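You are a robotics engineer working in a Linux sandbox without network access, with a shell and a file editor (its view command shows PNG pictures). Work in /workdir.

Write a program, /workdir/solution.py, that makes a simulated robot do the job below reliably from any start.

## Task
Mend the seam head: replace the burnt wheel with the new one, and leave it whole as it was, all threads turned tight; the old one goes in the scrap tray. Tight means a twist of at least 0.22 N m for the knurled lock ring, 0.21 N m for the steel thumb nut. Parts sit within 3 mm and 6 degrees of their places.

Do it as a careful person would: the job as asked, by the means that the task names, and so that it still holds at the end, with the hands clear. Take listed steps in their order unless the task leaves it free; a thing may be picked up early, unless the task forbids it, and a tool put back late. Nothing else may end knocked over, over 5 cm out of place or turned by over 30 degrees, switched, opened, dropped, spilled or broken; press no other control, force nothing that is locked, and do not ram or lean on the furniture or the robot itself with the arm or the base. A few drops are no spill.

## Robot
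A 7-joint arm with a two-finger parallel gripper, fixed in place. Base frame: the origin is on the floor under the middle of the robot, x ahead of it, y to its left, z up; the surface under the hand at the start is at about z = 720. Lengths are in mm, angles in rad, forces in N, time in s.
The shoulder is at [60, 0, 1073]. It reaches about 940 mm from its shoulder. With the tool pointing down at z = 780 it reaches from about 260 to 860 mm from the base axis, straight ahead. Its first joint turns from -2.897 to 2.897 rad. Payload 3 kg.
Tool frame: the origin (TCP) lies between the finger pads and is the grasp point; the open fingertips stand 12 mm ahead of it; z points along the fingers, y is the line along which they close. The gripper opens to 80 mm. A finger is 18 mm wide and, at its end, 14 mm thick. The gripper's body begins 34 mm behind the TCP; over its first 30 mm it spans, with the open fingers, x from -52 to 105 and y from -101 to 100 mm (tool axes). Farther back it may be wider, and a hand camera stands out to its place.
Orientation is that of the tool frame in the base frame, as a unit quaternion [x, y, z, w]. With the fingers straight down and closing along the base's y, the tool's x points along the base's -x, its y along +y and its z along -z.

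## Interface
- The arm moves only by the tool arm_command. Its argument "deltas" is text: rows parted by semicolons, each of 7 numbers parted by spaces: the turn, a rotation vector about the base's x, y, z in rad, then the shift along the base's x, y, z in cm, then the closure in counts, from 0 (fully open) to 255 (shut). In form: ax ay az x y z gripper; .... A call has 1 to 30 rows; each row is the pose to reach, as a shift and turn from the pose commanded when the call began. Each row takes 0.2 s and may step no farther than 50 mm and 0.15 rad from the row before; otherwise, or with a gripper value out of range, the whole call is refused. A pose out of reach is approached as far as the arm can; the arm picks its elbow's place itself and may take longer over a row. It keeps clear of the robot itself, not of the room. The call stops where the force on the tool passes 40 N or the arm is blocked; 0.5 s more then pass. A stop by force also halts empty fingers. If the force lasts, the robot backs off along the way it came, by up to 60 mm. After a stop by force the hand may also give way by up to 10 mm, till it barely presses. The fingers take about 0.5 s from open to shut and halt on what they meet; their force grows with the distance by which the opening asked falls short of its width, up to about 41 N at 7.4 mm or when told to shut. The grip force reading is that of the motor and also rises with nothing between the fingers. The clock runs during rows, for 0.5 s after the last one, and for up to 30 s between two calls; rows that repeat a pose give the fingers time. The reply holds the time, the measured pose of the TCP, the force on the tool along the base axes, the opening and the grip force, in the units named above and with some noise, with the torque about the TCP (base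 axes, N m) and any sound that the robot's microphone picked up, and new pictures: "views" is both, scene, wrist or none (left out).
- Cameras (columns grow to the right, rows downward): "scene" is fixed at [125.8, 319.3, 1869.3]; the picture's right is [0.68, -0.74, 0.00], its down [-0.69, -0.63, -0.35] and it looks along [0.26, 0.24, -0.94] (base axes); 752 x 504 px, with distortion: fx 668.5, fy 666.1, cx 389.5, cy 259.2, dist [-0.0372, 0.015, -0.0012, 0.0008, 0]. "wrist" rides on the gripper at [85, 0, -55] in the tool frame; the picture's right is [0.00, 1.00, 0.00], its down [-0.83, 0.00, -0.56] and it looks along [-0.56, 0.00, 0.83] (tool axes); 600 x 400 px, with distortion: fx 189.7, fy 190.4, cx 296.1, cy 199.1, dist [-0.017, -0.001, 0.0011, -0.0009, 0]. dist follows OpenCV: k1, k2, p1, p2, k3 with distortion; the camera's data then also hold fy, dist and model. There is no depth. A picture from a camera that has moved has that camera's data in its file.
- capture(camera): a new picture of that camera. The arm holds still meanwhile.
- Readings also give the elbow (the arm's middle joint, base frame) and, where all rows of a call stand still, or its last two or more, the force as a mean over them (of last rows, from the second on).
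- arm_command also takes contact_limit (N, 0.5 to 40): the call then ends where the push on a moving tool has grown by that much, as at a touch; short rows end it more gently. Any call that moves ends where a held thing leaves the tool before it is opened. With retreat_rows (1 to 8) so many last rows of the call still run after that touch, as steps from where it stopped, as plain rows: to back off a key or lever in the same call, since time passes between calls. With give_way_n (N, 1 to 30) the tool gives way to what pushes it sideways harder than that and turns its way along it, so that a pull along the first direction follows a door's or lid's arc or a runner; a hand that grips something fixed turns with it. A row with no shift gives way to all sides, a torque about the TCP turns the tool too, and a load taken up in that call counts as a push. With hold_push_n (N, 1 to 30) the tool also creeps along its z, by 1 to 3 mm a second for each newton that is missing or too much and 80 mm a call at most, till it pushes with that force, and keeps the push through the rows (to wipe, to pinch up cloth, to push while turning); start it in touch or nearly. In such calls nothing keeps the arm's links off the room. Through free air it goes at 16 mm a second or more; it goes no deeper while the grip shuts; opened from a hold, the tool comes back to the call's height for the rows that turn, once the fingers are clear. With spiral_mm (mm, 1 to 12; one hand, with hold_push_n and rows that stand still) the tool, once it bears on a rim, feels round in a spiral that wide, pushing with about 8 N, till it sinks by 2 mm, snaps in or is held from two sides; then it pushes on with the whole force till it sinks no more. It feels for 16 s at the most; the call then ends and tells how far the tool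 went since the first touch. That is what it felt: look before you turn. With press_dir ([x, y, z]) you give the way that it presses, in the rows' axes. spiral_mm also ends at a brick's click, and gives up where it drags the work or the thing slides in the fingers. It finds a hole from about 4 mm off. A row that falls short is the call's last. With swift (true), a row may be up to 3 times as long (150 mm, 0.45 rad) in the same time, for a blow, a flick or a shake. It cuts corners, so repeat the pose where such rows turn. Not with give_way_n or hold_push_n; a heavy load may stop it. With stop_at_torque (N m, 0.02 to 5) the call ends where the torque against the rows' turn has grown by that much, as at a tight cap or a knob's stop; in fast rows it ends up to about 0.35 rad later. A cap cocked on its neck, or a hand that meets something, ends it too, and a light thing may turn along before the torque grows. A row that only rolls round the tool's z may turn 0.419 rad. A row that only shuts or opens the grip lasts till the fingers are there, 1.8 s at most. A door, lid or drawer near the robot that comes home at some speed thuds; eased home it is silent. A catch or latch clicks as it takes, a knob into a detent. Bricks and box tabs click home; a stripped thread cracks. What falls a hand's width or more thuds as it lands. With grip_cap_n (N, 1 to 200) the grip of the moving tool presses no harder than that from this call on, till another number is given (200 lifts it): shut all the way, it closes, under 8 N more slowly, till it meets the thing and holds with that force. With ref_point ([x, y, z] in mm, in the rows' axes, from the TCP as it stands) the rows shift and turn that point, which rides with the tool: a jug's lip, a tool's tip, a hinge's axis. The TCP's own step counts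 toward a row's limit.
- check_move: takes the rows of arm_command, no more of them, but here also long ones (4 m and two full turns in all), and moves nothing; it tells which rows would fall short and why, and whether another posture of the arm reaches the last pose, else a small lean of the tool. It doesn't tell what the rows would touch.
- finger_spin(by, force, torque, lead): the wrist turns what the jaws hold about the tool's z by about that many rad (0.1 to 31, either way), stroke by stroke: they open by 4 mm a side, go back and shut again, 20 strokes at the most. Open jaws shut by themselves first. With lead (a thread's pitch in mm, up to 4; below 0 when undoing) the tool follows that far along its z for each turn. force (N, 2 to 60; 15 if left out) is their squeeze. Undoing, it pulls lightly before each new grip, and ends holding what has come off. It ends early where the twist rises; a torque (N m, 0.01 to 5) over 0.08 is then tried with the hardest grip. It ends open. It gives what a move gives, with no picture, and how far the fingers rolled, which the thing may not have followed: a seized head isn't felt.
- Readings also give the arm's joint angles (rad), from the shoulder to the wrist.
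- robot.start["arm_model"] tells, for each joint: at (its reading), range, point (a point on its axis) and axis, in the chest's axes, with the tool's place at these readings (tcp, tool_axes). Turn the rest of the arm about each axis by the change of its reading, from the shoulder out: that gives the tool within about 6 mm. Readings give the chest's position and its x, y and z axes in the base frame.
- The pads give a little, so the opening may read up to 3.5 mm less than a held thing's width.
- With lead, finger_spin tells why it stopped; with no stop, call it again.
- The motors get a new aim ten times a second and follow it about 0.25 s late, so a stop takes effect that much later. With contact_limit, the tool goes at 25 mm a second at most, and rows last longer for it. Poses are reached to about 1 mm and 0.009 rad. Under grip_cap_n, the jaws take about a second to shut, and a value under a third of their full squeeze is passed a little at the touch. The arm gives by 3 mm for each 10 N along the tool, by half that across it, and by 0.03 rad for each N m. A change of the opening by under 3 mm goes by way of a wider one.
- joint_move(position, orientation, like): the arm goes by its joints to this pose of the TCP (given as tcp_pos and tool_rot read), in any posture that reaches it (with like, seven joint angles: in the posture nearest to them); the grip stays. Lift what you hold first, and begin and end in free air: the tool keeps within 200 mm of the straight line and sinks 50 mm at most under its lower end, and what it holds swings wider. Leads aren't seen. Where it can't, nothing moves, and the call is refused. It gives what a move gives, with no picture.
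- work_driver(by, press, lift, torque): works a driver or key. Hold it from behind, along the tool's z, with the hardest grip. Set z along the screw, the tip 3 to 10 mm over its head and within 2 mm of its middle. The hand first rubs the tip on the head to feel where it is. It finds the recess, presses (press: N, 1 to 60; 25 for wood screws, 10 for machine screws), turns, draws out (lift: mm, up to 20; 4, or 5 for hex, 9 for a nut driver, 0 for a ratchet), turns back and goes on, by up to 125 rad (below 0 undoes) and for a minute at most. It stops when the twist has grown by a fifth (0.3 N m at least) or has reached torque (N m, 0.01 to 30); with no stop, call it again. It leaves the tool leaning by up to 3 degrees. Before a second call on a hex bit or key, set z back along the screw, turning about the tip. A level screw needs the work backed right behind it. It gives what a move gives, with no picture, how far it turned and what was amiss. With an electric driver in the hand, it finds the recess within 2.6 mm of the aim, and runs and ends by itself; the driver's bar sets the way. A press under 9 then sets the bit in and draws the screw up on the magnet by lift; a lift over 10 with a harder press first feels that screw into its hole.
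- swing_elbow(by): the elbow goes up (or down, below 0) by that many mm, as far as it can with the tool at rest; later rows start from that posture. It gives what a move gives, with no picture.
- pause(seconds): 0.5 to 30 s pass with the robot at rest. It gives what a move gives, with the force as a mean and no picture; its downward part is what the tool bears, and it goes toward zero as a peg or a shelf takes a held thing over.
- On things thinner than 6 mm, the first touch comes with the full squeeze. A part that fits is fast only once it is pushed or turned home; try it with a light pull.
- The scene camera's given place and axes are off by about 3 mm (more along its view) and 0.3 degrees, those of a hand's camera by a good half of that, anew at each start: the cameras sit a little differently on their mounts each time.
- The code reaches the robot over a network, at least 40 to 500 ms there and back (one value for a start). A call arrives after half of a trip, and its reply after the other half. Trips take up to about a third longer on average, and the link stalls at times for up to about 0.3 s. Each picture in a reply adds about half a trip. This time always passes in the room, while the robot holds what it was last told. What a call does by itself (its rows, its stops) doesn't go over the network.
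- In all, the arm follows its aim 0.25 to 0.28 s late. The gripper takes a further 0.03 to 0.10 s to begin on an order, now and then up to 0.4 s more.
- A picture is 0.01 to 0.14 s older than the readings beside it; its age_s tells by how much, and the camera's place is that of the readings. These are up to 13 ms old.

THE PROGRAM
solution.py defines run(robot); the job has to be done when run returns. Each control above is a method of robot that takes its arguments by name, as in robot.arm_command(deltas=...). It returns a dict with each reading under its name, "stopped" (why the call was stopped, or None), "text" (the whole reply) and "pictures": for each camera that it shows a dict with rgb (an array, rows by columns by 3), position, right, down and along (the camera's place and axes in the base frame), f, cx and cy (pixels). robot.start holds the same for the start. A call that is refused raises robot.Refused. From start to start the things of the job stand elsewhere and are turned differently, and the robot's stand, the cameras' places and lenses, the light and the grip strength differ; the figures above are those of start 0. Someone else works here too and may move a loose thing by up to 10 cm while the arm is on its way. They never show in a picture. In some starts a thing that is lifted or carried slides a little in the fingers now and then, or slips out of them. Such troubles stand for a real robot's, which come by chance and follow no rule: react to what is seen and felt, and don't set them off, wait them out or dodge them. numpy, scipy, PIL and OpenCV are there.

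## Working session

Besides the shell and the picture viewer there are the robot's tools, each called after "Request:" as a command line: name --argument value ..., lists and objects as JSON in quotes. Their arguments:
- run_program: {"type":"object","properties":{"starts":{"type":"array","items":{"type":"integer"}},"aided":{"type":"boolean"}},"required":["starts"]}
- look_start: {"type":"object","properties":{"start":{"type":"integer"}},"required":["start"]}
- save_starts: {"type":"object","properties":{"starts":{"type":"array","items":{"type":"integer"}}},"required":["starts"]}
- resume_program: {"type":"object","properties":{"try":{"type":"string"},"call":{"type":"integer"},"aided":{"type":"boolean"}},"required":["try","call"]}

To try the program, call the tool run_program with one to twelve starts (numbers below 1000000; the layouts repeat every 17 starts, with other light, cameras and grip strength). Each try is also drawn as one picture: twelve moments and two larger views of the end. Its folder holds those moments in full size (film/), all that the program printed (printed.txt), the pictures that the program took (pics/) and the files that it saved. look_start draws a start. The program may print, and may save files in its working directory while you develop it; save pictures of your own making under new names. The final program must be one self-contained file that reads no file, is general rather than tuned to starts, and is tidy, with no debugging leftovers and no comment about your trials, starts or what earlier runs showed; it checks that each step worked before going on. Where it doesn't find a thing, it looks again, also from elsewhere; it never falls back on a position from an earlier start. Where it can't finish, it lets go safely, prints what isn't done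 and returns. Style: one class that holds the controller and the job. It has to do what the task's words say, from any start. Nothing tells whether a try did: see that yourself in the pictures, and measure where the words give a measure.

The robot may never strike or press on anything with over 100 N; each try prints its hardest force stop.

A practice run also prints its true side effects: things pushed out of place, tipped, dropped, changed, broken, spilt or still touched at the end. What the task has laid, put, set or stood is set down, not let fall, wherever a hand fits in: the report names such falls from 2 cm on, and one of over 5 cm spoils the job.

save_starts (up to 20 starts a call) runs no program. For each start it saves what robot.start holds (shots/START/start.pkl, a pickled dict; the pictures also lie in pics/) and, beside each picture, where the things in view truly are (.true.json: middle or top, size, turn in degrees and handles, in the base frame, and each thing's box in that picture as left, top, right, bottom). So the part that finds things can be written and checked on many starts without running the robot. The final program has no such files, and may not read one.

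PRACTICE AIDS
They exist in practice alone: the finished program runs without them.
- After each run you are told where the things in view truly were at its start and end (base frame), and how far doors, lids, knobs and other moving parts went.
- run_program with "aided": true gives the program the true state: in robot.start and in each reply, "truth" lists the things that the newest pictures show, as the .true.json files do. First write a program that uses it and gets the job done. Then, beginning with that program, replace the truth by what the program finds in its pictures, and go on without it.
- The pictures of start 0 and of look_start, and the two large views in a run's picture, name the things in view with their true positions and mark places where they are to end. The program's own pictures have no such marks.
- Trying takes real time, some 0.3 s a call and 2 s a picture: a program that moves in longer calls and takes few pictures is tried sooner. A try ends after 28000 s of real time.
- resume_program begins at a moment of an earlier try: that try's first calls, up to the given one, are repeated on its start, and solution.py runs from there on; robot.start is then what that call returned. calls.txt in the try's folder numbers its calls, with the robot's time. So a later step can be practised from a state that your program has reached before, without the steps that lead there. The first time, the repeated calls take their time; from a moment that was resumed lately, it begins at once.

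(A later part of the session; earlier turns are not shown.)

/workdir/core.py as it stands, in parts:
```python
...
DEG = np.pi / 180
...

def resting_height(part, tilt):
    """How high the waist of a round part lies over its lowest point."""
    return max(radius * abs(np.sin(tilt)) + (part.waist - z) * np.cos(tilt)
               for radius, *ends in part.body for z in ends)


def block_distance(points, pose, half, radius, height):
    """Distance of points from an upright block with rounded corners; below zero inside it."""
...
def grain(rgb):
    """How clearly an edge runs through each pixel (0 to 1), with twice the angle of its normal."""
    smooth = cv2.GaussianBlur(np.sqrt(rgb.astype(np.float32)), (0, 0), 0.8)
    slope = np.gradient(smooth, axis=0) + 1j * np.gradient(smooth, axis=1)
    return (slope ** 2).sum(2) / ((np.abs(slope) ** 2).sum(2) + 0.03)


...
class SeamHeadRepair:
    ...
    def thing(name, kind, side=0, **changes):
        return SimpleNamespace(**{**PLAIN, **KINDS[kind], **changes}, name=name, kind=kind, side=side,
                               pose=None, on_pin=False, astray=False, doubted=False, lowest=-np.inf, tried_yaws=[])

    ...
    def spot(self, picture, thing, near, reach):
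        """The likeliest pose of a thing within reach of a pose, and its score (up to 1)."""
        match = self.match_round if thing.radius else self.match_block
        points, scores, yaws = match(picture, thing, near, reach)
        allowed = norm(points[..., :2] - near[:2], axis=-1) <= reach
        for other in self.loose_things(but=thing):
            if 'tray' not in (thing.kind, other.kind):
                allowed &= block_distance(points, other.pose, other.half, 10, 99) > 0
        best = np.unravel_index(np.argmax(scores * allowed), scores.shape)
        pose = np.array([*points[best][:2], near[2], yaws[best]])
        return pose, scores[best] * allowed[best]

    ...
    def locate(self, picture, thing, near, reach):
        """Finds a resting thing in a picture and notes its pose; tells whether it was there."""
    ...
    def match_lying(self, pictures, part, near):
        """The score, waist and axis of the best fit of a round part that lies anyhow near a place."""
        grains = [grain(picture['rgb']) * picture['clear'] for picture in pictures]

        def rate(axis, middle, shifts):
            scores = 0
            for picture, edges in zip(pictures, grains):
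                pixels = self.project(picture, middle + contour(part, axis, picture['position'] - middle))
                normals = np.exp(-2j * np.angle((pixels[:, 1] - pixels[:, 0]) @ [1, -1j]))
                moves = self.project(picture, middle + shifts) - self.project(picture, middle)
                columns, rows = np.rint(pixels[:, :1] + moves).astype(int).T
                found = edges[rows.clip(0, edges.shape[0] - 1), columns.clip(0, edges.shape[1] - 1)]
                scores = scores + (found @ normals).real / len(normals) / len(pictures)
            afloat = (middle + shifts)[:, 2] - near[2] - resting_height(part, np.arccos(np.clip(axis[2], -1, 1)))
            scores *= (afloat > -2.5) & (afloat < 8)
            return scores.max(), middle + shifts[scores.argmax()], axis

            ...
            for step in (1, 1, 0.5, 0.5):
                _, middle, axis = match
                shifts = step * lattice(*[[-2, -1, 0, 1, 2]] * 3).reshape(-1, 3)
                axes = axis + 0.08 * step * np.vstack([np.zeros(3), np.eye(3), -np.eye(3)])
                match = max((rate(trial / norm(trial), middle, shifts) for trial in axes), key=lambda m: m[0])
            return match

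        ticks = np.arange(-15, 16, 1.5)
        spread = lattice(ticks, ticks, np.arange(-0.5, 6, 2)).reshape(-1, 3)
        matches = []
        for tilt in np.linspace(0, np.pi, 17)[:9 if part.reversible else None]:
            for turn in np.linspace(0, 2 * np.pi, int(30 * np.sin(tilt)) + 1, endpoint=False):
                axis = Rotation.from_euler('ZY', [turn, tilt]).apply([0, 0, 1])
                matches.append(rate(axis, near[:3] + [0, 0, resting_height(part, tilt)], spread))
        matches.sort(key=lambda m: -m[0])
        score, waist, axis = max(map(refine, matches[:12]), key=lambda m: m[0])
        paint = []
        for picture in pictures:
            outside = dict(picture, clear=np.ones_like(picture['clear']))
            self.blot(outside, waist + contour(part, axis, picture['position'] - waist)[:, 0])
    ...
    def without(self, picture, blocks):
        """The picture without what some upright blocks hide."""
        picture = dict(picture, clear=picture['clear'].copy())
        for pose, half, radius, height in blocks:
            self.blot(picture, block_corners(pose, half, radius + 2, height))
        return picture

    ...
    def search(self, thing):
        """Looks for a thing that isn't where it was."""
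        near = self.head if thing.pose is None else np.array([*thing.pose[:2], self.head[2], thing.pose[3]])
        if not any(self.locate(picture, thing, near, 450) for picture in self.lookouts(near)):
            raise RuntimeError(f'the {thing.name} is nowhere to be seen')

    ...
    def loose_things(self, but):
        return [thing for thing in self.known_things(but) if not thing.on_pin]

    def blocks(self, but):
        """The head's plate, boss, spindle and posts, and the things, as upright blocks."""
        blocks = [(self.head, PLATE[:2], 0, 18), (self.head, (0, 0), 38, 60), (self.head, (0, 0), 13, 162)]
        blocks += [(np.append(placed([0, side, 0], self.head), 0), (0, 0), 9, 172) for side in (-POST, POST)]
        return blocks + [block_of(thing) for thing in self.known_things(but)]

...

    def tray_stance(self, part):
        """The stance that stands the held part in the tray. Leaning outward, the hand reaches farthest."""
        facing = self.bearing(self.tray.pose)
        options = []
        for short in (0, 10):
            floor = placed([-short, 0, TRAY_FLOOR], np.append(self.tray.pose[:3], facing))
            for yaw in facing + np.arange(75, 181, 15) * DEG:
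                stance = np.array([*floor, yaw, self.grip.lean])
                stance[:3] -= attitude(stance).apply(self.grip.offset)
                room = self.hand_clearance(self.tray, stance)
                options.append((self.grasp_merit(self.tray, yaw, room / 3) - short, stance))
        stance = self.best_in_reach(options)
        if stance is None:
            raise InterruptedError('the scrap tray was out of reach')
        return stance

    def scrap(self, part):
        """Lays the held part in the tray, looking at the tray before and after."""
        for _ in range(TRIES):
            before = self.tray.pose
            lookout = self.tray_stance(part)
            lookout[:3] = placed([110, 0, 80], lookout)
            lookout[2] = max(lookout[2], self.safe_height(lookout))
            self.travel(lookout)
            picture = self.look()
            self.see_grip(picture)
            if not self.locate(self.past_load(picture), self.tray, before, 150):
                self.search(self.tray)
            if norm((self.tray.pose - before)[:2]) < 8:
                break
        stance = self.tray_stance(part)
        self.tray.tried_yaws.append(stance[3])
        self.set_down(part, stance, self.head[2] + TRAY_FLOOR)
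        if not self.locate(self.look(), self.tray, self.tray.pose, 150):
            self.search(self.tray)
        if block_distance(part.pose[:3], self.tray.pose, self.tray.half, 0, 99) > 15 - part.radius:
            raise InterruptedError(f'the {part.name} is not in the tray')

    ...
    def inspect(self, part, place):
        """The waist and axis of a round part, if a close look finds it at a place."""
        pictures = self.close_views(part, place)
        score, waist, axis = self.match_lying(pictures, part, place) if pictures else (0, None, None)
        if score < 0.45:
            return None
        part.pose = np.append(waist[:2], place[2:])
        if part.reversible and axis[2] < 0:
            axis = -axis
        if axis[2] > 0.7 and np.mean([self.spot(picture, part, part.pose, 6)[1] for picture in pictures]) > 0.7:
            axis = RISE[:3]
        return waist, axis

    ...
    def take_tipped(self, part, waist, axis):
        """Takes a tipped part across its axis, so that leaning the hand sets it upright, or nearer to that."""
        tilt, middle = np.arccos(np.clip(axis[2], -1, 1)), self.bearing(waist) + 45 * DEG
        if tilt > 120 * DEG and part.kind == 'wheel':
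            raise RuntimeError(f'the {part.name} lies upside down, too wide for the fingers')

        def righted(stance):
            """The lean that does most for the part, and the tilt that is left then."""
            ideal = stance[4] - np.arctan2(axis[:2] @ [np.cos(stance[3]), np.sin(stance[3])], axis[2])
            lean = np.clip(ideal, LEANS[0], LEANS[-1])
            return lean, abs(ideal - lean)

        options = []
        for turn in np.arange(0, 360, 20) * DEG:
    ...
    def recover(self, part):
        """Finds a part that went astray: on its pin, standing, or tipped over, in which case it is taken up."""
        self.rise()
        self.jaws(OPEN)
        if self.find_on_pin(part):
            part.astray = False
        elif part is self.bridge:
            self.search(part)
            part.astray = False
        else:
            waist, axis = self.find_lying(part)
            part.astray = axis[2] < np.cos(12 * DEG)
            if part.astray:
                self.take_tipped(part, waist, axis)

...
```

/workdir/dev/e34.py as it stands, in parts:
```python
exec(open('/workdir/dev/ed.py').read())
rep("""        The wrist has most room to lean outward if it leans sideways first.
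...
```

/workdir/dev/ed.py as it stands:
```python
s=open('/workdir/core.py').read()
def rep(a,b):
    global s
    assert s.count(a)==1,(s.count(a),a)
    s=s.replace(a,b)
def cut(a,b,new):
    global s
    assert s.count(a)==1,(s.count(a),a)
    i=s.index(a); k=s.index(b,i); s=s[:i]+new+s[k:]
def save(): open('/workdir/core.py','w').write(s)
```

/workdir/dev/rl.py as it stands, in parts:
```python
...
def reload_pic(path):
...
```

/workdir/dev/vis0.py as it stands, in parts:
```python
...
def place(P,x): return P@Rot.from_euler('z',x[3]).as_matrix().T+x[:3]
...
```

Request:
run_program --starts '[51,52,53,54,55,56,57,58,59,60,61,62]'

```text
start 51: the program ran to its end; ended at 1161 s after 554 calls; force stops 0; side effects: none; picture: runs/037_start51/film.png
truly, at the start (base frame, mm): new wheel middle [468.0, 423.0, 731.0], turned 7.0 degrees; clamp flange middle [566.0, 566.0, 808.0], turned -45.0 degrees; fibre washer middle [566.0, 566.0, 818.0], turned -45.0 degrees; water swivel middle [566.0, 566.0, 854.0], turned -45.0 degrees; bearing bridge middle [566.0, 566.0, 873.0], turned -45.0 degrees; knurled lock ring middle [566.0, 566.0, 831.0], turned -45.0 degrees; steel thumb nut middle [506.0, 626.0, 888.0], turned -45.0 degrees; steel thumb nut middle [626.0, 505.0, 888.0], turned -45.0 degrees; burnt wheel middle [566.0, 566.0, 791.0], turned -45.0 degrees; scrap tray top [752.0, 429.0, 724.0], turned -84.0 degrees
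truly, at the end (base frame, mm): new wheel middle [565.0, 566.0, 791.0], turned 45.0 degrees; clamp flange middle [566.0, 565.0, 808.0], turned -44.0 degrees; fibre washer middle [566.0, 566.0, 818.0], turned -45.0 degrees; water swivel middle [566.0, 566.0, 854.0], turned -45.0 degrees; bearing bridge middle [565.0, 565.0, 873.0], turned -45.0 degrees; knurled lock ring middle [566.0, 566.0, 831.0], turned -83.0 degrees; steel thumb nut middle [506.0, 626.0, 888.0], turned -68.0 degrees; steel thumb nut middle [626.0, 505.0, 888.0], turned -66.0 degrees; burnt wheel middle [753.0, 429.0, 735.0], turned -57.0 degrees; scrap tray top [752.0, 429.0, 724.0], turned -84.0 degrees; scrap tray middle [752.0, 429.0, 732.0], turned -84.0 degrees
The seam head is mended.

start 52: the program ran to its end; ended at 1127 s after 665 calls; force stops 0; side effects: none; picture: runs/037_start52/film.png
truly, at the start (base frame, mm): new wheel middle [305.0, 610.0, 731.0], turned -130.0 degrees; clamp flange middle [460.0, 601.0, 808.0], turned -45.0 degrees; fibre washer middle [460.0, 601.0, 818.0], turned -45.0 degrees; water swivel middle [460.0, 601.0, 854.0], turned -45.0 degrees; bearing bridge middle [460.0, 601.0, 873.0], turned -45.0 degrees; knurled lock ring middle [460.0, 601.0, 831.0], turned -45.0 degrees; steel thumb nut middle [400.0, 661.0, 888.0], turned -45.0 degrees; steel thumb nut middle [520.0, 541.0, 888.0], turned -45.0 degrees; burnt wheel middle [460.0, 601.0, 791.0], turned -45.0 degrees; scrap tray top [583.0, 409.0, 724.0], turned -67.0 degrees
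truly, at the end (base frame, mm): new wheel middle [460.0, 601.0, 791.0], turned -135.0 degrees; clamp flange middle [460.0, 601.0, 808.0], turned -45.0 degrees; fibre washer middle [459.0, 601.0, 818.0], turned -46.0 degrees; water swivel middle [460.0, 601.0, 854.0], turned -45.0 degrees; bearing bridge middle [461.0, 601.0, 873.0], turned -45.0 degrees; knurled lock ring middle [460.0, 601.0, 831.0], turned -80.0 degrees; steel thumb nut middle [400.0, 661.0, 888.0], turned -67.0 degrees; steel thumb nut middle [520.0, 541.0, 888.0], turned -69.0 degrees; burnt wheel middle [583.0, 409.0, 735.0], turned -111.0 degrees; scrap tray top [583.0, 409.0, 724.0], turned -67.0 degrees; scrap tray middle [583.0, 409.0, 732.0], turned -67.0 degrees; leaflet middle [557.0, 911.0, 853.0], turned -32.0 degrees
The seam head is mended.

start 53: the program ran to its end; ended at 1106 s after 582 calls; force stops 0; side effects: none; picture: runs/037_start53/film.png
truly, at the start (base frame, mm): new wheel middle [667.0, 198.0, 731.0], turned 162.0 degrees; clamp flange middle [650.0, 0.0, 808.0], turned -90.0 degrees; fibre washer middle [650.0, 0.0, 818.0], turned -90.0 degrees; water swivel middle [650.0, 0.0, 854.0], turned -90.0 degrees; bearing bridge middle [650.0, 0.0, 873.0], turned -90.0 degrees; knurled lock ring middle [650.0, 0.0, 831.0], turned -90.0 degrees; steel thumb nut middle [650.0, 85.0, 888.0], turned -90.0 degrees; steel thumb nut middle [650.0, -85.0, 888.0], turned -90.0 degrees; burnt wheel middle [650.0, 0.0, 791.0], turned -90.0 degrees; scrap tray top [555.0, -237.0, 724.0], turned -119.0 degrees
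truly, at the end (base frame, mm): new wheel middle [650.0, 0.0, 791.0], turned 180.0 degrees; clamp flange middle [650.0, 0.0, 808.0], turned 178.0 degrees; fibre washer middle [650.0, 0.0, 818.0], turned -91.0 degrees; water swivel middle [650.0, 0.0, 854.0], turned -90.0 degrees; bearing bridge middle [650.0, -1.0, 873.0], turned -90.0 degrees; knurled lock ring middle [650.0, 0.0, 831.0], turned -127.0 degrees; steel thumb nut middle [650.0, 85.0, 888.0], turned -114.0 degrees; steel thumb nut middle [650.0, -85.0, 888.0], turned -112.0 degrees; burnt wheel middle [555.0, -237.0, 735.0], turned -176.0 degrees; scrap tray top [555.0, -237.0, 724.0], turned -119.0 degrees; scrap tray middle [555.0, -237.0, 732.0], turned -119.0 degrees; leaflet middle [859.0, 99.0, 853.0], turned -96.0 degrees
Trying again: the hand met something on its way down to the clamp flange.
The seam head is mended.

start 54: the program ran to its end; ended at 615 s after 359 calls; force stops 0; side effects: none; picture: runs/037_start54/film.png
truly, at the start (base frame, mm): new wheel middle [652.0, 518.0, 731.0], turned -113.0 degrees; clamp flange middle [650.0, 250.0, 808.0], turned -90.0 degrees; fibre washer middle [650.0, 250.0, 818.0], turned -90.0 degrees; water swivel middle [650.0, 250.0, 854.0], turned -90.0 degrees; bearing bridge middle [650.0, 250.0, 873.0], turned -90.0 degrees; knurled lock ring middle [650.0, 250.0, 831.0], turned -90.0 degrees; steel thumb nut middle [650.0, 335.0, 888.0], turned -90.0 degrees; steel thumb nut middle [650.0, 165.0, 888.0], turned -90.0 degrees; burnt wheel middle [650.0, 250.0, 791.0], turned -90.0 degrees; scrap tray top [769.0, 43.0, 724.0], turned -116.0 degrees
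truly, at the end (base frame, mm): new wheel middle [652.0, 518.0, 731.0], turned -113.0 degrees; fibre washer middle [450.0, 430.0, 725.0], turned -179.0 degrees; bearing bridge middle [412.0, 250.0, 726.0], turned -89.0 degrees; knurled lock ring middle [550.0, 411.0, 727.0], turned -157.0 degrees; steel thumb nut middle [491.0, 171.0, 729.0], turned -113.0 degrees; steel thumb nut middle [490.0, 329.0, 729.0], turned -68.0 degrees; burnt wheel middle [442.0, 377.0, 742.0], turned -152.0 degrees; scrap tray top [769.0, 43.0, 724.0], turned -116.0 degrees
Trying again: the fibre washer slipped out.
Trying again: the burnt wheel slipped out.
Stopped: the burnt wheel lies upside down, too wide for the fingers.
Not done: take off the burnt wheel, scrap the burnt wheel, fit the new wheel, fit the clamp flange, fit the fibre washer, fit the knurled lock ring, fit the water swivel, fit the bearing bridge, fit the left thumb nut, fit the right thumb nut

start 55: the program ran to its end; ended at 1111 s after 555 calls; force stops 1, the hardest at 40 N; side effects: none; picture: runs/037_start55/film.png
truly, at the start (base frame, mm): new wheel middle [588.0, 140.0, 731.0], turned -106.0 degrees; clamp flange middle [700.0, 0.0, 808.0], turned -90.0 degrees; fibre washer middle [700.0, 0.0, 818.0], turned -90.0 degrees; water swivel middle [700.0, 0.0, 854.0], turned -90.0 degrees; bearing bridge middle [700.0, 0.0, 873.0], turned -90.0 degrees; knurled lock ring middle [700.0, 0.0, 831.0], turned -90.0 degrees; steel thumb nut middle [700.0, 85.0, 888.0], turned -90.0 degrees; steel thumb nut middle [700.0, -85.0, 888.0], turned -90.0 degrees; burnt wheel middle [700.0, 0.0, 791.0], turned -90.0 degrees; scrap tray top [752.0, -306.0, 724.0], turned -94.0 degrees
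truly, at the end (base frame, mm): new wheel middle [700.0, 0.0, 791.0], turned 0.0 degrees; clamp flange middle [700.0, 0.0, 808.0], turned -90.0 degrees; water swivel middle [700.0, 0.0, 854.0], turned -90.0 degrees; bearing bridge middle [700.0, 1.0, 873.0], turned -90.0 degrees; knurled lock ring middle [700.0, 0.0, 831.0], turned -128.0 degrees; steel thumb nut middle [700.0, 85.0, 888.0], turned -112.0 degrees; steel thumb nut middle [700.0, -85.0, 888.0], turned -114.0 degrees; burnt wheel middle [751.0, -306.0, 735.0], turned -113.0 degrees; scrap tray top [752.0, -306.0, 724.0], turned -94.0 degrees; scrap tray middle [752.0, -306.0, 732.0], turned -94.0 degrees; leaflet middle [933.0, 215.0, 853.0], turned -108.0 degrees
The seam head is mended.

start 56: the program ran to its end; ended at 1197 s after 559 calls; force stops 0; side effects: none; picture: runs/037_start56/film.png
truly, at the start (base frame, mm): new wheel middle [586.0, 288.0, 731.0], turned 4.0 degrees; clamp flange middle [700.0, 200.0, 808.0], turned -90.0 degrees; fibre washer middle [700.0, 200.0, 818.0], turned -90.0 degrees; water swivel middle [700.0, 200.0, 854.0], turned -90.0 degrees; bearing bridge middle [700.0, 200.0, 873.0], turned -90.0 degrees; knurled lock ring middle [700.0, 200.0, 831.0], turned -90.0 degrees; steel thumb nut middle [700.0, 285.0, 888.0], turned -90.0 degrees; steel thumb nut middle [700.0, 115.0, 888.0], turned -90.0 degrees; burnt wheel middle [700.0, 200.0, 791.0], turned -90.0 degrees; scrap tray top [809.0, -21.0, 724.0], turned -93.0 degrees
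truly, at the end (base frame, mm): new wheel middle [700.0, 200.0, 791.0], turned 0.0 degrees; clamp flange middle [700.0, 200.0, 808.0], turned -90.0 degrees; fibre washer middle [700.0, 200.0, 818.0], turned -90.0 degrees; water swivel middle [700.0, 200.0, 854.0], turned -89.0 degrees; bearing bridge middle [699.0, 200.0, 873.0], turned -90.0 degrees; knurled lock ring middle [700.0, 200.0, 831.0], turned -130.0 degrees; steel thumb nut middle [700.0, 285.0, 888.0], turned -159.0 degrees; steel thumb nut middle [700.0, 115.0, 888.0], turned -112.0 degrees; burnt wheel middle [809.0, -22.0, 735.0], turned -91.0 degrees; scrap tray top [809.0, -21.0, 724.0], turned -93.0 degrees; scrap tray middle [809.0, -21.0, 732.0], turned -93.0 degrees; leaflet middle [896.0, 307.0, 853.0], turned -95.0 degrees
The seam head is mended.

start 57: the program ran to its end; ended at 1335 s after 731 calls; force stops 1, the hardest at 40 N; side effects: none; picture: runs/037_start57/film.png
truly, at the start (base frame, mm): new wheel middle [713.0, 353.0, 731.0], turned 43.0 degrees; clamp flange middle [650.0, 150.0, 808.0], turned -90.0 degrees; fibre washer middle [650.0, 150.0, 818.0], turned -90.0 degrees; water swivel middle [650.0, 150.0, 854.0], turned -90.0 degrees; bearing bridge middle [650.0, 150.0, 873.0], turned -90.0 degrees; knurled lock ring middle [650.0, 150.0, 831.0], turned -90.0 degrees; steel thumb nut middle [650.0, 235.0, 888.0], turned -90.0 degrees; steel thumb nut middle [650.0, 65.0, 888.0], turned -90.0 degrees; burnt wheel middle [650.0, 150.0, 791.0], turned -90.0 degrees; scrap tray top [711.0, -38.0, 724.0], turned -87.0 degrees
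truly, at the end (base frame, mm): new wheel middle [650.0, 150.0, 791.0], turned 93.0 degrees; clamp flange middle [650.0, 150.0, 808.0], turned -90.0 degrees; fibre washer middle [650.0, 150.0, 818.0], turned -90.0 degrees; water swivel middle [650.0, 150.0, 853.0], turned -36.0 degrees; bearing bridge middle [651.0, 149.0, 873.0], turned -90.0 degrees; knurled lock ring middle [650.0, 150.0, 831.0], turned -133.0 degrees; steel thumb nut middle [650.0, 235.0, 888.0], turned -111.0 degrees; steel thumb nut middle [650.0, 65.0, 888.0], turned 68.0 degrees; burnt wheel middle [709.0, -39.0, 735.0], turned -109.0 degrees; scrap tray top [711.0, -38.0, 724.0], turned -87.0 degrees; scrap tray middle [711.0, -38.0, 732.0], turned -87.0 degrees; leaflet middle [927.0, 340.0, 853.0], turned -95.0 degrees
Trying again: the water swivel slipped out.
Trying again: the right thumb nut slipped out.
Trying again: the right thumb nut slipped out.
The seam head is mended.

start 58: the program ran to its end; ended at 1138 s after 560 calls; force stops 0; side effects: none; picture: runs/037_start58/film.png
truly, at the start (base frame, mm): new wheel middle [651.0, 264.0, 731.0], turned 147.0 degrees; clamp flange middle [700.0, 50.0, 808.0], turned -90.0 degrees; water swivel middle [700.0, 50.0, 854.0], turned -90.0 degrees; bearing bridge middle [700.0, 50.0, 873.0], turned -90.0 degrees; knurled lock ring middle [700.0, 50.0, 831.0], turned -90.0 degrees; steel thumb nut middle [700.0, 135.0, 888.0], turned -90.0 degrees; steel thumb nut middle [700.0, -35.0, 888.0], turned -90.0 degrees; burnt wheel middle [700.0, 50.0, 791.0], turned -90.0 degrees; scrap tray top [606.0, -218.0, 724.0], turned -63.0 degrees
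truly, at the end (base frame, mm): new wheel middle [700.0, 50.0, 791.0], turned -180.0 degrees; clamp flange middle [700.0, 50.0, 808.0], turned -90.0 degrees; water swivel middle [700.0, 50.0, 854.0], turned -90.0 degrees; bearing bridge middle [699.0, 51.0, 873.0], turned -90.0 degrees; knurled lock ring middle [700.0, 50.0, 831.0], turned -127.0 degrees; steel thumb nut middle [700.0, 135.0, 888.0], turned -110.0 degrees; steel thumb nut middle [700.0, -35.0, 888.0], turned -114.0 degrees; burnt wheel middle [606.0, -217.0, 735.0], turned -171.0 degrees; scrap tray top [606.0, -218.0, 724.0], turned -63.0 degrees; scrap tray middle [606.0, -218.0, 732.0], turned -63.0 degrees; leaflet middle [954.0, 173.0, 853.0], turned -95.0 degrees
The seam head is mended.

start 59: the program ran to its end; ended at 1152 s after 612 calls; force stops 4, the hardest at 40 N; side effects: none; picture: runs/037_start59/film.png
truly, at the start (base frame, mm): new wheel middle [724.0, 179.0, 731.0], turned 104.0 degrees; clamp flange middle [650.0, 0.0, 808.0], turned -90.0 degrees; fibre washer middle [650.0, 0.0, 818.0], turned -90.0 degrees; water swivel middle [650.0, 0.0, 854.0], turned -90.0 degrees; bearing bridge middle [650.0, 0.0, 873.0], turned -90.0 degrees; knurled lock ring middle [650.0, 0.0, 831.0], turned -90.0 degrees; steel thumb nut middle [650.0, 85.0, 888.0], turned -90.0 degrees; steel thumb nut middle [650.0, -85.0, 888.0], turned -90.0 degrees; burnt wheel middle [650.0, 0.0, 791.0], turned -90.0 degrees; scrap tray top [699.0, -302.0, 724.0], turned -55.0 degrees
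truly, at the end (base frame, mm): new wheel middle [650.0, 0.0, 791.0], turned -178.0 degrees; clamp flange middle [650.0, 0.0, 808.0], turned -90.0 degrees; fibre washer middle [650.0, 0.0, 818.0], turned -64.0 degrees; water swivel middle [650.0, 0.0, 854.0], turned -90.0 degrees; bearing bridge middle [651.0, 0.0, 873.0], turned -90.0 degrees; knurled lock ring middle [650.0, 0.0, 831.0], turned -130.0 degrees; steel thumb nut middle [650.0, 85.0, 888.0], turned -111.0 degrees; steel thumb nut middle [650.0, -85.0, 888.0], turned -112.0 degrees; burnt wheel middle [701.0, -303.0, 735.0], turned -101.0 degrees; scrap tray top [699.0, -302.0, 724.0], turned -55.0 degrees; scrap tray middle [699.0, -302.0, 732.0], turned -55.0 degrees
Trying again: the burnt wheel slipped out.
The seam head is mended.

start 60: the program ran to its end; ended at 1155 s after 603 calls; force stops 0; side effects: none; picture: runs/037_start60/film.png
truly, at the start (base frame, mm): new wheel middle [652.0, 299.0, 731.0], turned 140.0 degrees; clamp flange middle [700.0, 100.0, 808.0], turned -90.0 degrees; fibre washer middle [700.0, 100.0, 818.0], turned -90.0 degrees; water swivel middle [700.0, 100.0, 854.0], turned -90.0 degrees; bearing bridge middle [700.0, 100.0, 873.0], turned -90.0 degrees; knurled lock ring middle [700.0, 100.0, 831.0], turned -90.0 degrees; steel thumb nut middle [700.0, 185.0, 888.0], turned -90.0 degrees; steel thumb nut middle [700.0, 15.0, 888.0], turned -90.0 degrees; burnt wheel middle [700.0, 100.0, 791.0], turned -90.0 degrees; scrap tray top [556.0, -59.0, 724.0], turned -125.0 degrees; scrap tray middle [556.0, -59.0, 732.0], turned -125.0 degrees
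truly, at the end (base frame, mm): new wheel middle [700.0, 100.0, 791.0], turned -180.0 degrees; clamp flange middle [700.0, 100.0, 808.0], turned -88.0 degrees; fibre washer middle [700.0, 100.0, 818.0], turned -90.0 degrees; water swivel middle [700.0, 100.0, 854.0], turned -67.0 degrees; bearing bridge middle [700.0, 100.0, 873.0], turned -90.0 degrees; knurled lock ring middle [700.0, 100.0, 831.0], turned -130.0 degrees; steel thumb nut middle [700.0, 185.0, 888.0], turned -113.0 degrees; steel thumb nut middle [700.0, 15.0, 888.0], turned -113.0 degrees; burnt wheel middle [556.0, -59.0, 735.0], turned -111.0 degrees; scrap tray top [556.0, -59.0, 724.0], turned -125.0 degrees; scrap tray middle [556.0, -59.0, 732.0], turned -125.0 degrees
Trying again: the water swivel slipped out.
The seam head is mended.

start 61: the program ran to its end; ended at 1316 s after 728 calls; force stops 0; side effects: none; picture: runs/037_start61/film.png
truly, at the start (base frame, mm): new wheel middle [356.0, 733.0, 731.0], turned -146.0 degrees; clamp flange middle [460.0, 601.0, 808.0], turned -45.0 degrees; fibre washer middle [460.0, 601.0, 818.0], turned -45.0 degrees; water swivel middle [460.0, 601.0, 854.0], turned -45.0 degrees; bearing bridge middle [460.0, 601.0, 873.0], turned -45.0 degrees; knurled lock ring middle [460.0, 601.0, 831.0], turned -45.0 degrees; steel thumb nut middle [400.0, 661.0, 888.0], turned -45.0 degrees; steel thumb nut middle [520.0, 541.0, 888.0], turned -45.0 degrees; burnt wheel middle [460.0, 601.0, 791.0], turned -45.0 degrees; scrap tray top [658.0, 351.0, 724.0], turned -67.0 degrees
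truly, at the end (base frame, mm): new wheel middle [460.0, 601.0, 791.0], turned -45.0 degrees; clamp flange middle [460.0, 601.0, 808.0], turned -44.0 degrees; water swivel middle [460.0, 601.0, 854.0], turned -66.0 degrees; bearing bridge middle [459.0, 601.0, 873.0], turned -45.0 degrees; knurled lock ring middle [460.0, 601.0, 831.0], turned 52.0 degrees; steel thumb nut middle [400.0, 661.0, 888.0], turned -71.0 degrees; steel thumb nut middle [520.0, 541.0, 888.0], turned 143.0 degrees; burnt wheel middle [658.0, 351.0, 735.0], turned -135.0 degrees; scrap tray top [658.0, 351.0, 724.0], turned -67.0 degrees; scrap tray middle [658.0, 351.0, 732.0], turned -67.0 degrees
Trying again: the right thumb nut slipped out.
Trying again: the water swivel slipped out.
Trying again: the burnt wheel slipped out.
Trying again: the new wheel needs another grasp.
The seam head is mended.

start 62: the program ran to its end; ended at 1375 s after 634 calls; force stops 1, the hardest at 40 N; side effects: none; picture: runs/037_start62/film.png
truly, at the start (base frame, mm): new wheel middle [442.0, 736.0, 731.0], turned -175.0 degrees; clamp flange middle [530.0, 530.0, 808.0], turned -45.0 degrees; water swivel middle [530.0, 530.0, 854.0], turned -45.0 degrees; bearing bridge middle [530.0, 530.0, 873.0], turned -45.0 degrees; knurled lock ring middle [530.0, 530.0, 831.0], turned -45.0 degrees; steel thumb nut middle [470.0, 590.0, 888.0], turned -45.0 degrees; steel thumb nut middle [591.0, 470.0, 888.0], turned -45.0 degrees; burnt wheel middle [530.0, 530.0, 791.0], turned -45.0 degrees; scrap tray top [732.0, 284.0, 724.0], turned -66.0 degrees
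truly, at the end (base frame, mm): new wheel middle [531.0, 530.0, 791.0], turned -135.0 degrees; clamp flange middle [531.0, 530.0, 808.0], turned -44.0 degrees; fibre washer middle [531.0, 530.0, 818.0], turned -44.0 degrees; water swivel middle [530.0, 530.0, 854.0], turned -43.0 degrees; bearing bridge middle [530.0, 530.0, 873.0], turned -45.0 degrees; knurled lock ring middle [530.0, 530.0, 831.0], turned -84.0 degrees; steel thumb nut middle [470.0, 590.0, 888.0], turned -67.0 degrees; steel thumb nut middle [591.0, 470.0, 888.0], turned -66.0 degrees; burnt wheel middle [732.0, 283.0, 735.0], turned -112.0 degrees; scrap tray top [732.0, 284.0, 724.0], turned -66.0 degrees; scrap tray middle [732.0, 284.0, 732.0], turned -66.0 degrees
Trying again: the water swivel slipped out.
Trying again: the burnt wheel slipped out.
The seam head is mended.
```

View /workdir/runs/037_start54/film.png

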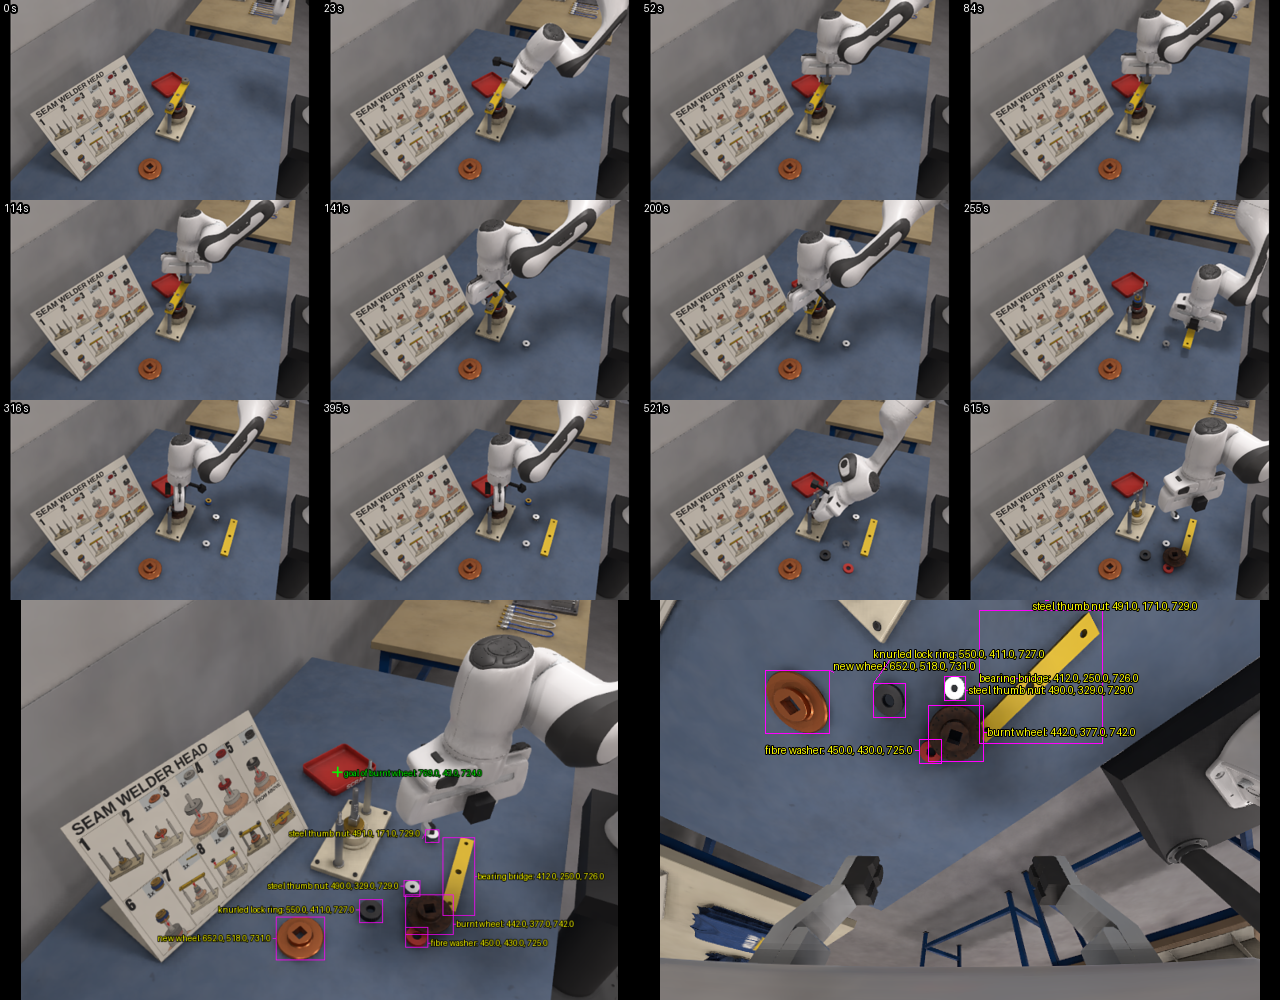

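```bash
cd /workdir; ls runs/037_start54 runs/037_start54/pics | tail -24 | tr '\n' ' '; tail -50 runs/037_start54/calls.txt | tr '\n' ';'
```

```text
114_wrist.json 114_wrist.png 135_wrist.json 135_wrist.png 155_wrist.json 155_wrist.png 228_wrist.json 228_wrist.png 255_wrist.json 255_wrist.png 271_wrist.json 271_wrist.png 304_wrist.json 304_wrist.png 388_wrist.json 388_wrist.png 391_wrist.json 391_wrist.png 392_scene.json 392_scene.png 396_wrist.json 396_wrist.png 401_wrist.json 401_wrist.png 310 571.0 s check_move;311 571.2 s check_move;312 571.4 s check_move;313 571.6 s check_move;314 571.7 s check_move;315 571.9 s check_move;316 572.1 s check_move;317 572.3 s check_move;318 572.5 s check_move;319 572.6 s check_move;320 572.8 s check_move;321 573.0 s check_move;322 573.1 s check_move;323 573.3 s check_move;324 573.5 s check_move;325 573.6 s check_move;326 573.8 s check_move;327 574.0 s check_move;328 574.1 s check_move;329 574.3 s check_move;330 574.5 s check_move;331 574.6 s check_move;332 574.8 s check_move;333 575.0 s check_move;334 575.2 s check_move;335 575.4 s check_move;336 575.8 s check_move;337 581.4 s arm_command;338 582.3 s arm_command;339 584.2 s arm_command;340 585.3 s arm_command;341 585.5 s check_move;342 587.6 s arm_command;343 591.5 s arm_command;344 591.7 s capture;345 592.1 s check_move;346 594.2 s arm_command;347 594.4 s capture;348 594.7 s capture;349 595.8 s check_move;350 596.9 s arm_command;351 598.4 s arm_command;352 598.5 s capture;353 600.5 s arm_command;354 600.6 s check_move;355 603.9 s arm_command;356 605.4 s arm_command;357 605.6 s capture;358 613.6 s arm_command;359 614.7 s arm_command;
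```

```bash
cd /workdir && cat runs/037_start54/pics/396_wrist.json | tr -d ' \n' | cut -c1-700; echo; cat dev/t11.py | head -40; ls runs/037_start54/pics/*.png | xargs -n1 basename | tr '\n' ' '; awk '$1>=265 && $1<=312' runs/037_start54/calls.txt | awk '{printf "%s:%s ", $1, substr($4,1,3)}'
```

```text
{"position":[380.8,313.9,846.0],"right":[-0.7042,0.71,-0.0038],"down":[0.588,0.5861,0.5574],"along":[0.398,0.3903,-0.8303],"f":189.7,"cx":296.1,"cy":199.1,"fy":190.4,"dist":[-0.017,-0.001,0.0011,-0.0009,0],"model":"radial","age_s":0.092}

exec(open('/workdir/dev/rl.py').read())
import glob,re,inspect,textwrap
from multiprocessing import Pool
src=textwrap.dedent(inspect.getsource(SeamHeadRepair.match_lying))
src=src.replace("    paint = []\n","""    up=np.array([0,0,1.]); m=max((m for m in matches if m[2][2]>0.9999),key=lambda m:m[0])
    for step in (1,1,.5,.5): m=rate(up,m[1],step*lattice(*[[-2,-1,0,1,2]]*3).reshape(-1,3))
    return score,axis,m[0],waist,m[1]
    paint = []
""")
exec(src,core.__dict__)
jobs=[]
for f in sorted(glob.glob('runs/02[2-9]*/log.txt')):
    pics=[]
    for l in open(f):
        if 'PIC' in l: pics=(pics+[int(l.split()[1])])[-2:] if 'close_views' in l else []
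        m=re.search(r'LYING (.*?) \[(.*?)\] .* err \[(.*?)\].* tilt (\d+)$',l.strip())
        if m and norm(np.array(m[3].split(),float)[:2])<8: jobs.append((f,pics,m[1],np.array(m[2].split(),float),int(m[4])))
def go(a):
    f,pics,name,near,tilt=a
    P=[reload_pic(f.replace('log.txt',f'p{n:02d}.pkl')) for n in pics]; j=P[0][0]; part=[t for t in j.things if t.name==name][0]
    sc,ax,up,w,wu=core.match_lying(j,[j.without(p[1],map(block_of,j.loose_things(part))) for p in P],part,near)
    sp=[round(float(j.spot(p[1],part,np.array([*w[:2],near[2],0]),6)[1]),2) for p in P]
    return f"{f[5:-8]} {part.kind} true {tilt} est {np.arccos(ax[2].clip(-1,1))/DEG:.0f} free {sc:.2f} up {up:.2f} spot {sp} h {P[0][1]['position'][2]-720:.0f}"
with Pool(4) as p: print('\n'.join(p.map(go,jobs)))
000_scene.png 000_wrist.png 004_wrist.png 008_wrist.png 011_wrist.png 014_wrist.png 016_wrist.png 018_wrist.png 020_scene.png 066_wrist.png 114_wrist.png 135_wrist.png 155_wrist.png 228_wrist.png 255_wrist.png 271_wrist.png 304_wrist.png 388_wrist.png 391_wrist.png 392_scene.png 396_wrist.png 401_wrist.png 265:che 266:che 267:che 268:che 269:che 270:che 271:che 272:che 273:che 274:che 275:arm 276:che 277:arm 278:arm 279:arm 280:arm 281:arm 282:arm 283:che 284:arm 285:arm 286:che 287:arm 288:arm 289:arm 290:che 291:che 292:che 293:che 294:che 295:che 296:che 297:che 298:che 299:che 300:che 301:che 302:che 303:che 304:che 305:che 306:che 307:che 308:che 309:che 310:che 311:che 312:che 
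```

```bash
cd /workdir && python -c "
import cv2,numpy as np
a=[cv2.imread(f'runs/037_start54/pics/{n}_wrist.png') for n in (396,401)]
cv2.imwrite('dev/v.png',np.hstack(a))"
```

```text
(no output)
```

View /workdir/dev/v.png

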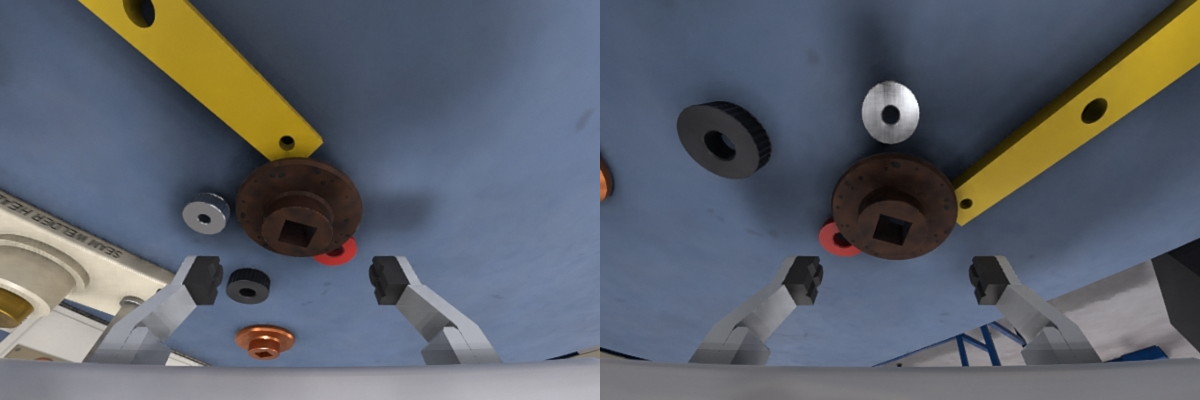

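```bash
cd /workdir && cat > dev/e35.py <<'EOF'
exec(open('/workdir/dev/ed.py').read())
rep('''        """The score, waist and axis of the best fit of a round part that lies anyhow near a place."""
        grains = [grain(picture['rgb']) * picture['clear'] for picture in pictures]
''','''        """The score, waist and axis of the best fit of a round part that lies near a place, maybe on other things."""
        grains = [grain(picture['rgb']) * picture['clear'] for picture in pictures]
        prop = max([height for *shape, height in self.blocks(part)
                    if height < 30 and block_distance(near[:3], *shape, height) < part.radius], default=0)
''')
rep("(afloat > -2.5) & (afloat < 8)", "(afloat > -2.5) & (afloat < max(prop + 3, 8))")
rep("np.arange(-0.5, 6, 2)", "np.arange(-0.5, max(prop + 2, 6), 2)")
rep("""        part.pose = np.append(waist[:2], place[2:])
""","""        level = waist[2] - resting_height(part, tilt_of(axis))
        part.pose = np.array([*waist[:2], level if level > place[2] + 6 else place[2], place[3]])
""")
rep("resting_height(part, np.arccos(np.clip(axis[2], -1, 1)))","resting_height(part, tilt_of(axis))")
rep("tilt, middle = np.arccos(np.clip(axis[2], -1, 1)), self","tilt, middle = tilt_of(axis), self")
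rep("part.astray = axis[2] < np.cos(12 * DEG)","part.astray = tilt_of(axis) > 12 * DEG")
rep('''def resting_height(''','''def tilt_of(axis):
    return np.arccos(np.clip(axis[2], -1, 1))


def resting_height(''')
rep("if 'tray' not in (thing.kind, other.kind):","if 'tray' not in (thing.kind, other.kind) and near[2] < other.pose[2] + 6:")
rep("def tray_stance(self, part):","def tray_stance(self):")
s=s.replace("self.tray_stance(part)","self.tray_stance()")
save()
EOF
python dev/e35.py; cat dev/rl.py; cat > dev/t12.py <<'EOF'
exec(open('/workdir/dev/rl.py').read())
import json,time
j=reload_pic('runs/030_start37/p20.pkl')[0]; print(j.head)
j.mount=np.zeros(6); j.held=None
P={'fibre washer':(450,430,0),'bearing bridge':(412,250,0),'knurled lock ring':(550,411,0),'left thumb nut':(490,329,0),'right thumb nut':(491,171,0)}
for t in j.things:
    t.astray=False
    if t.name in P: t.pose=np.array([*P[t.name][:2],721,0.]); t.on_pin=False
    elif t.kind!='tray' and t is not j.wheel: t.pose=None
def load(n):
    d=json.load(open(f'runs/037_start54/pics/{n}_wrist.json')); d['rgb']=cv2.imread(f'runs/037_start54/pics/{n}_wrist.png')[:,:,::-1].copy(); d['wrist']=True; d['clear']=np.ones((400,600),np.uint8); return d
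pics=[j.without(load(n),map(block_of,j.loose_things(j.burnt))) for n in (396,401)]
j.close_views=lambda *a: pics
for near in ([442,377],[447,382],[435,385]):
    t=time.time(); near=np.array([*near,721,0.]); print(j.match_lying(pics,j.burnt,near),time.time()-t); print(j.inspect(j.burnt,near),j.burnt.pose)
print(j.locate(load(396),j.burnt,j.burnt.pose,130),j.burnt.pose)
EOF
python dev/t12.py
```

```text
import sys,pickle; sys.path.insert(0,'/workdir')
import core; from core import *
class Refused(Exception): pass
np.set_printoptions(suppress=True,precision=2,linewidth=200)
def reload_pic(path):
    d=pickle.load(open(path,'rb'))
    j=SeamHeadRepair.__new__(SeamHeadRepair); j.__dict__.update(d['state'])
    for t in j.things:
        n=j.thing(t.name,t.kind,t.side,colour=t.colour)
        for k,v in n.__dict__.items():
            if k not in ('pose','on_pin','lowest','astray') or not hasattr(t,k): setattr(t,k,v)
    j.now=dict(tcp_pos=d['tcp'],tool_rot=d['rot'],gripper_width=d['w'])
    return j,j.prepare(d['pic'],d['cam']),d['truth']
def draw(j,pic,pts,centre=None,half=70,k=4):
    px=j.project(pic,pts.reshape(-1,3)); c=(px.mean(0) if centre is None else np.array(centre)).astype(int)
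    im=cv2.getRectSubPix(pic['rgb'][:,:,::-1].copy(),(2*half+1,2*half+1),tuple(map(float,c)))
    im=cv2.resize(im,None,fx=k,fy=k,interpolation=cv2.INTER_CUBIC)
    for p in (px-c+half+0.5)*k: cv2.circle(im,(int(p[0]),int(p[1])),1,(0,255,0),-1)
    return im
def sheet(ims,cols,out='/tmp/m.png'):
    ims=list(ims)
    while len(ims)%cols: ims.append(np.zeros_like(ims[0]))
    cv2.imwrite(out,np.vstack([np.hstack(ims[i:i+cols]) for i in range(0,len(ims),cols)]))
[649.27 249.49 720.83  -0.  ]
(np.float64(0.537992425483452), array([441. , 375.5, 724.5]), array([-0.04,  0.  , -1.  ])) 9.469223499298096
(array([441. , 375.5, 724.5]), array([-0.04,  0.  , -1.  ])) [441.  375.5 721.    0. ]
(np.float64(0.550748489439742), array([440.5, 376.5, 724.5]), array([-0.04,  0.  , -1.  ])) 9.592315196990967
(array([440.5, 376.5, 724.5]), array([-0.04,  0.  , -1.  ])) [440.5 376.5 721.    0. ]
(np.float64(0.550748489439742), array([440.5, 376.5, 724.5]), array([-0.04,  0.  , -1.  ])) 9.103773593902588
(array([440.5, 376.5, 724.5]), array([-0.04,  0.  , -1.  ])) [440.5 376.5 721.    0. ]
False [440.5 376.5 721.    0. ]
```

```bash
cd /workdir && cat > dev/e36.py <<'EOF'
exec(open('/workdir/dev/ed.py').read())
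rep('''        """The score, waist and axis of the best fit of a round part that lies near a place, maybe on other things."""
''','''        """The score, waist and axis of the best fit of a round part that lies near a place, maybe on other things.

        A wheel on its back is too wide for the fingers and isn't looked for.
        """
''')
rep("""        for tilt in np.linspace(0, np.pi, 17)[:9 if part.reversible else None]:
""","""        steepest = 90 if part.reversible else 120 if part.kind == 'wheel' else 180
        for tilt in np.arange(0, steepest + 1, 11.25) * DEG:
""")
rep("""        if tilt > 120 * DEG and part.kind == 'wheel':
            raise RuntimeError(f'the {part.name} lies upside down, too wide for the fingers')
""","")
s=s.replace("is nowhere to be seen","was not found")
save()
EOF
python dev/e36.py; python dev/t12.py
```

```text
[649.27 249.49 720.83  -0.  ]
(np.float64(0.49382732181064803), array([443.5, 376. , 751. ]), array([0.08, 0.  , 1.  ])) 7.895423173904419
(array([443.5, 376. , 751. ]), array([0.08, 0.  , 1.  ])) [443.5 376.  730.5   0. ]
(np.float64(0.49899382857549057), array([443.5, 376.5, 750.5]), array([0.08, 0.  , 1.  ])) 8.251297950744629
(array([443.5, 376.5, 750.5]), array([0.08, 0.  , 1.  ])) [443.5  376.5  730.01   0.  ]
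(np.float64(0.5000862050528021), array([443., 376., 751.]), array([0.07, 0.  , 1.  ])) 8.281426191329956
(array([443., 376., 751.]), array([0.07, 0.  , 1.  ])) [443.   376.   730.75   0.  ]
True [441.72 378.32 730.75   0.01]
```

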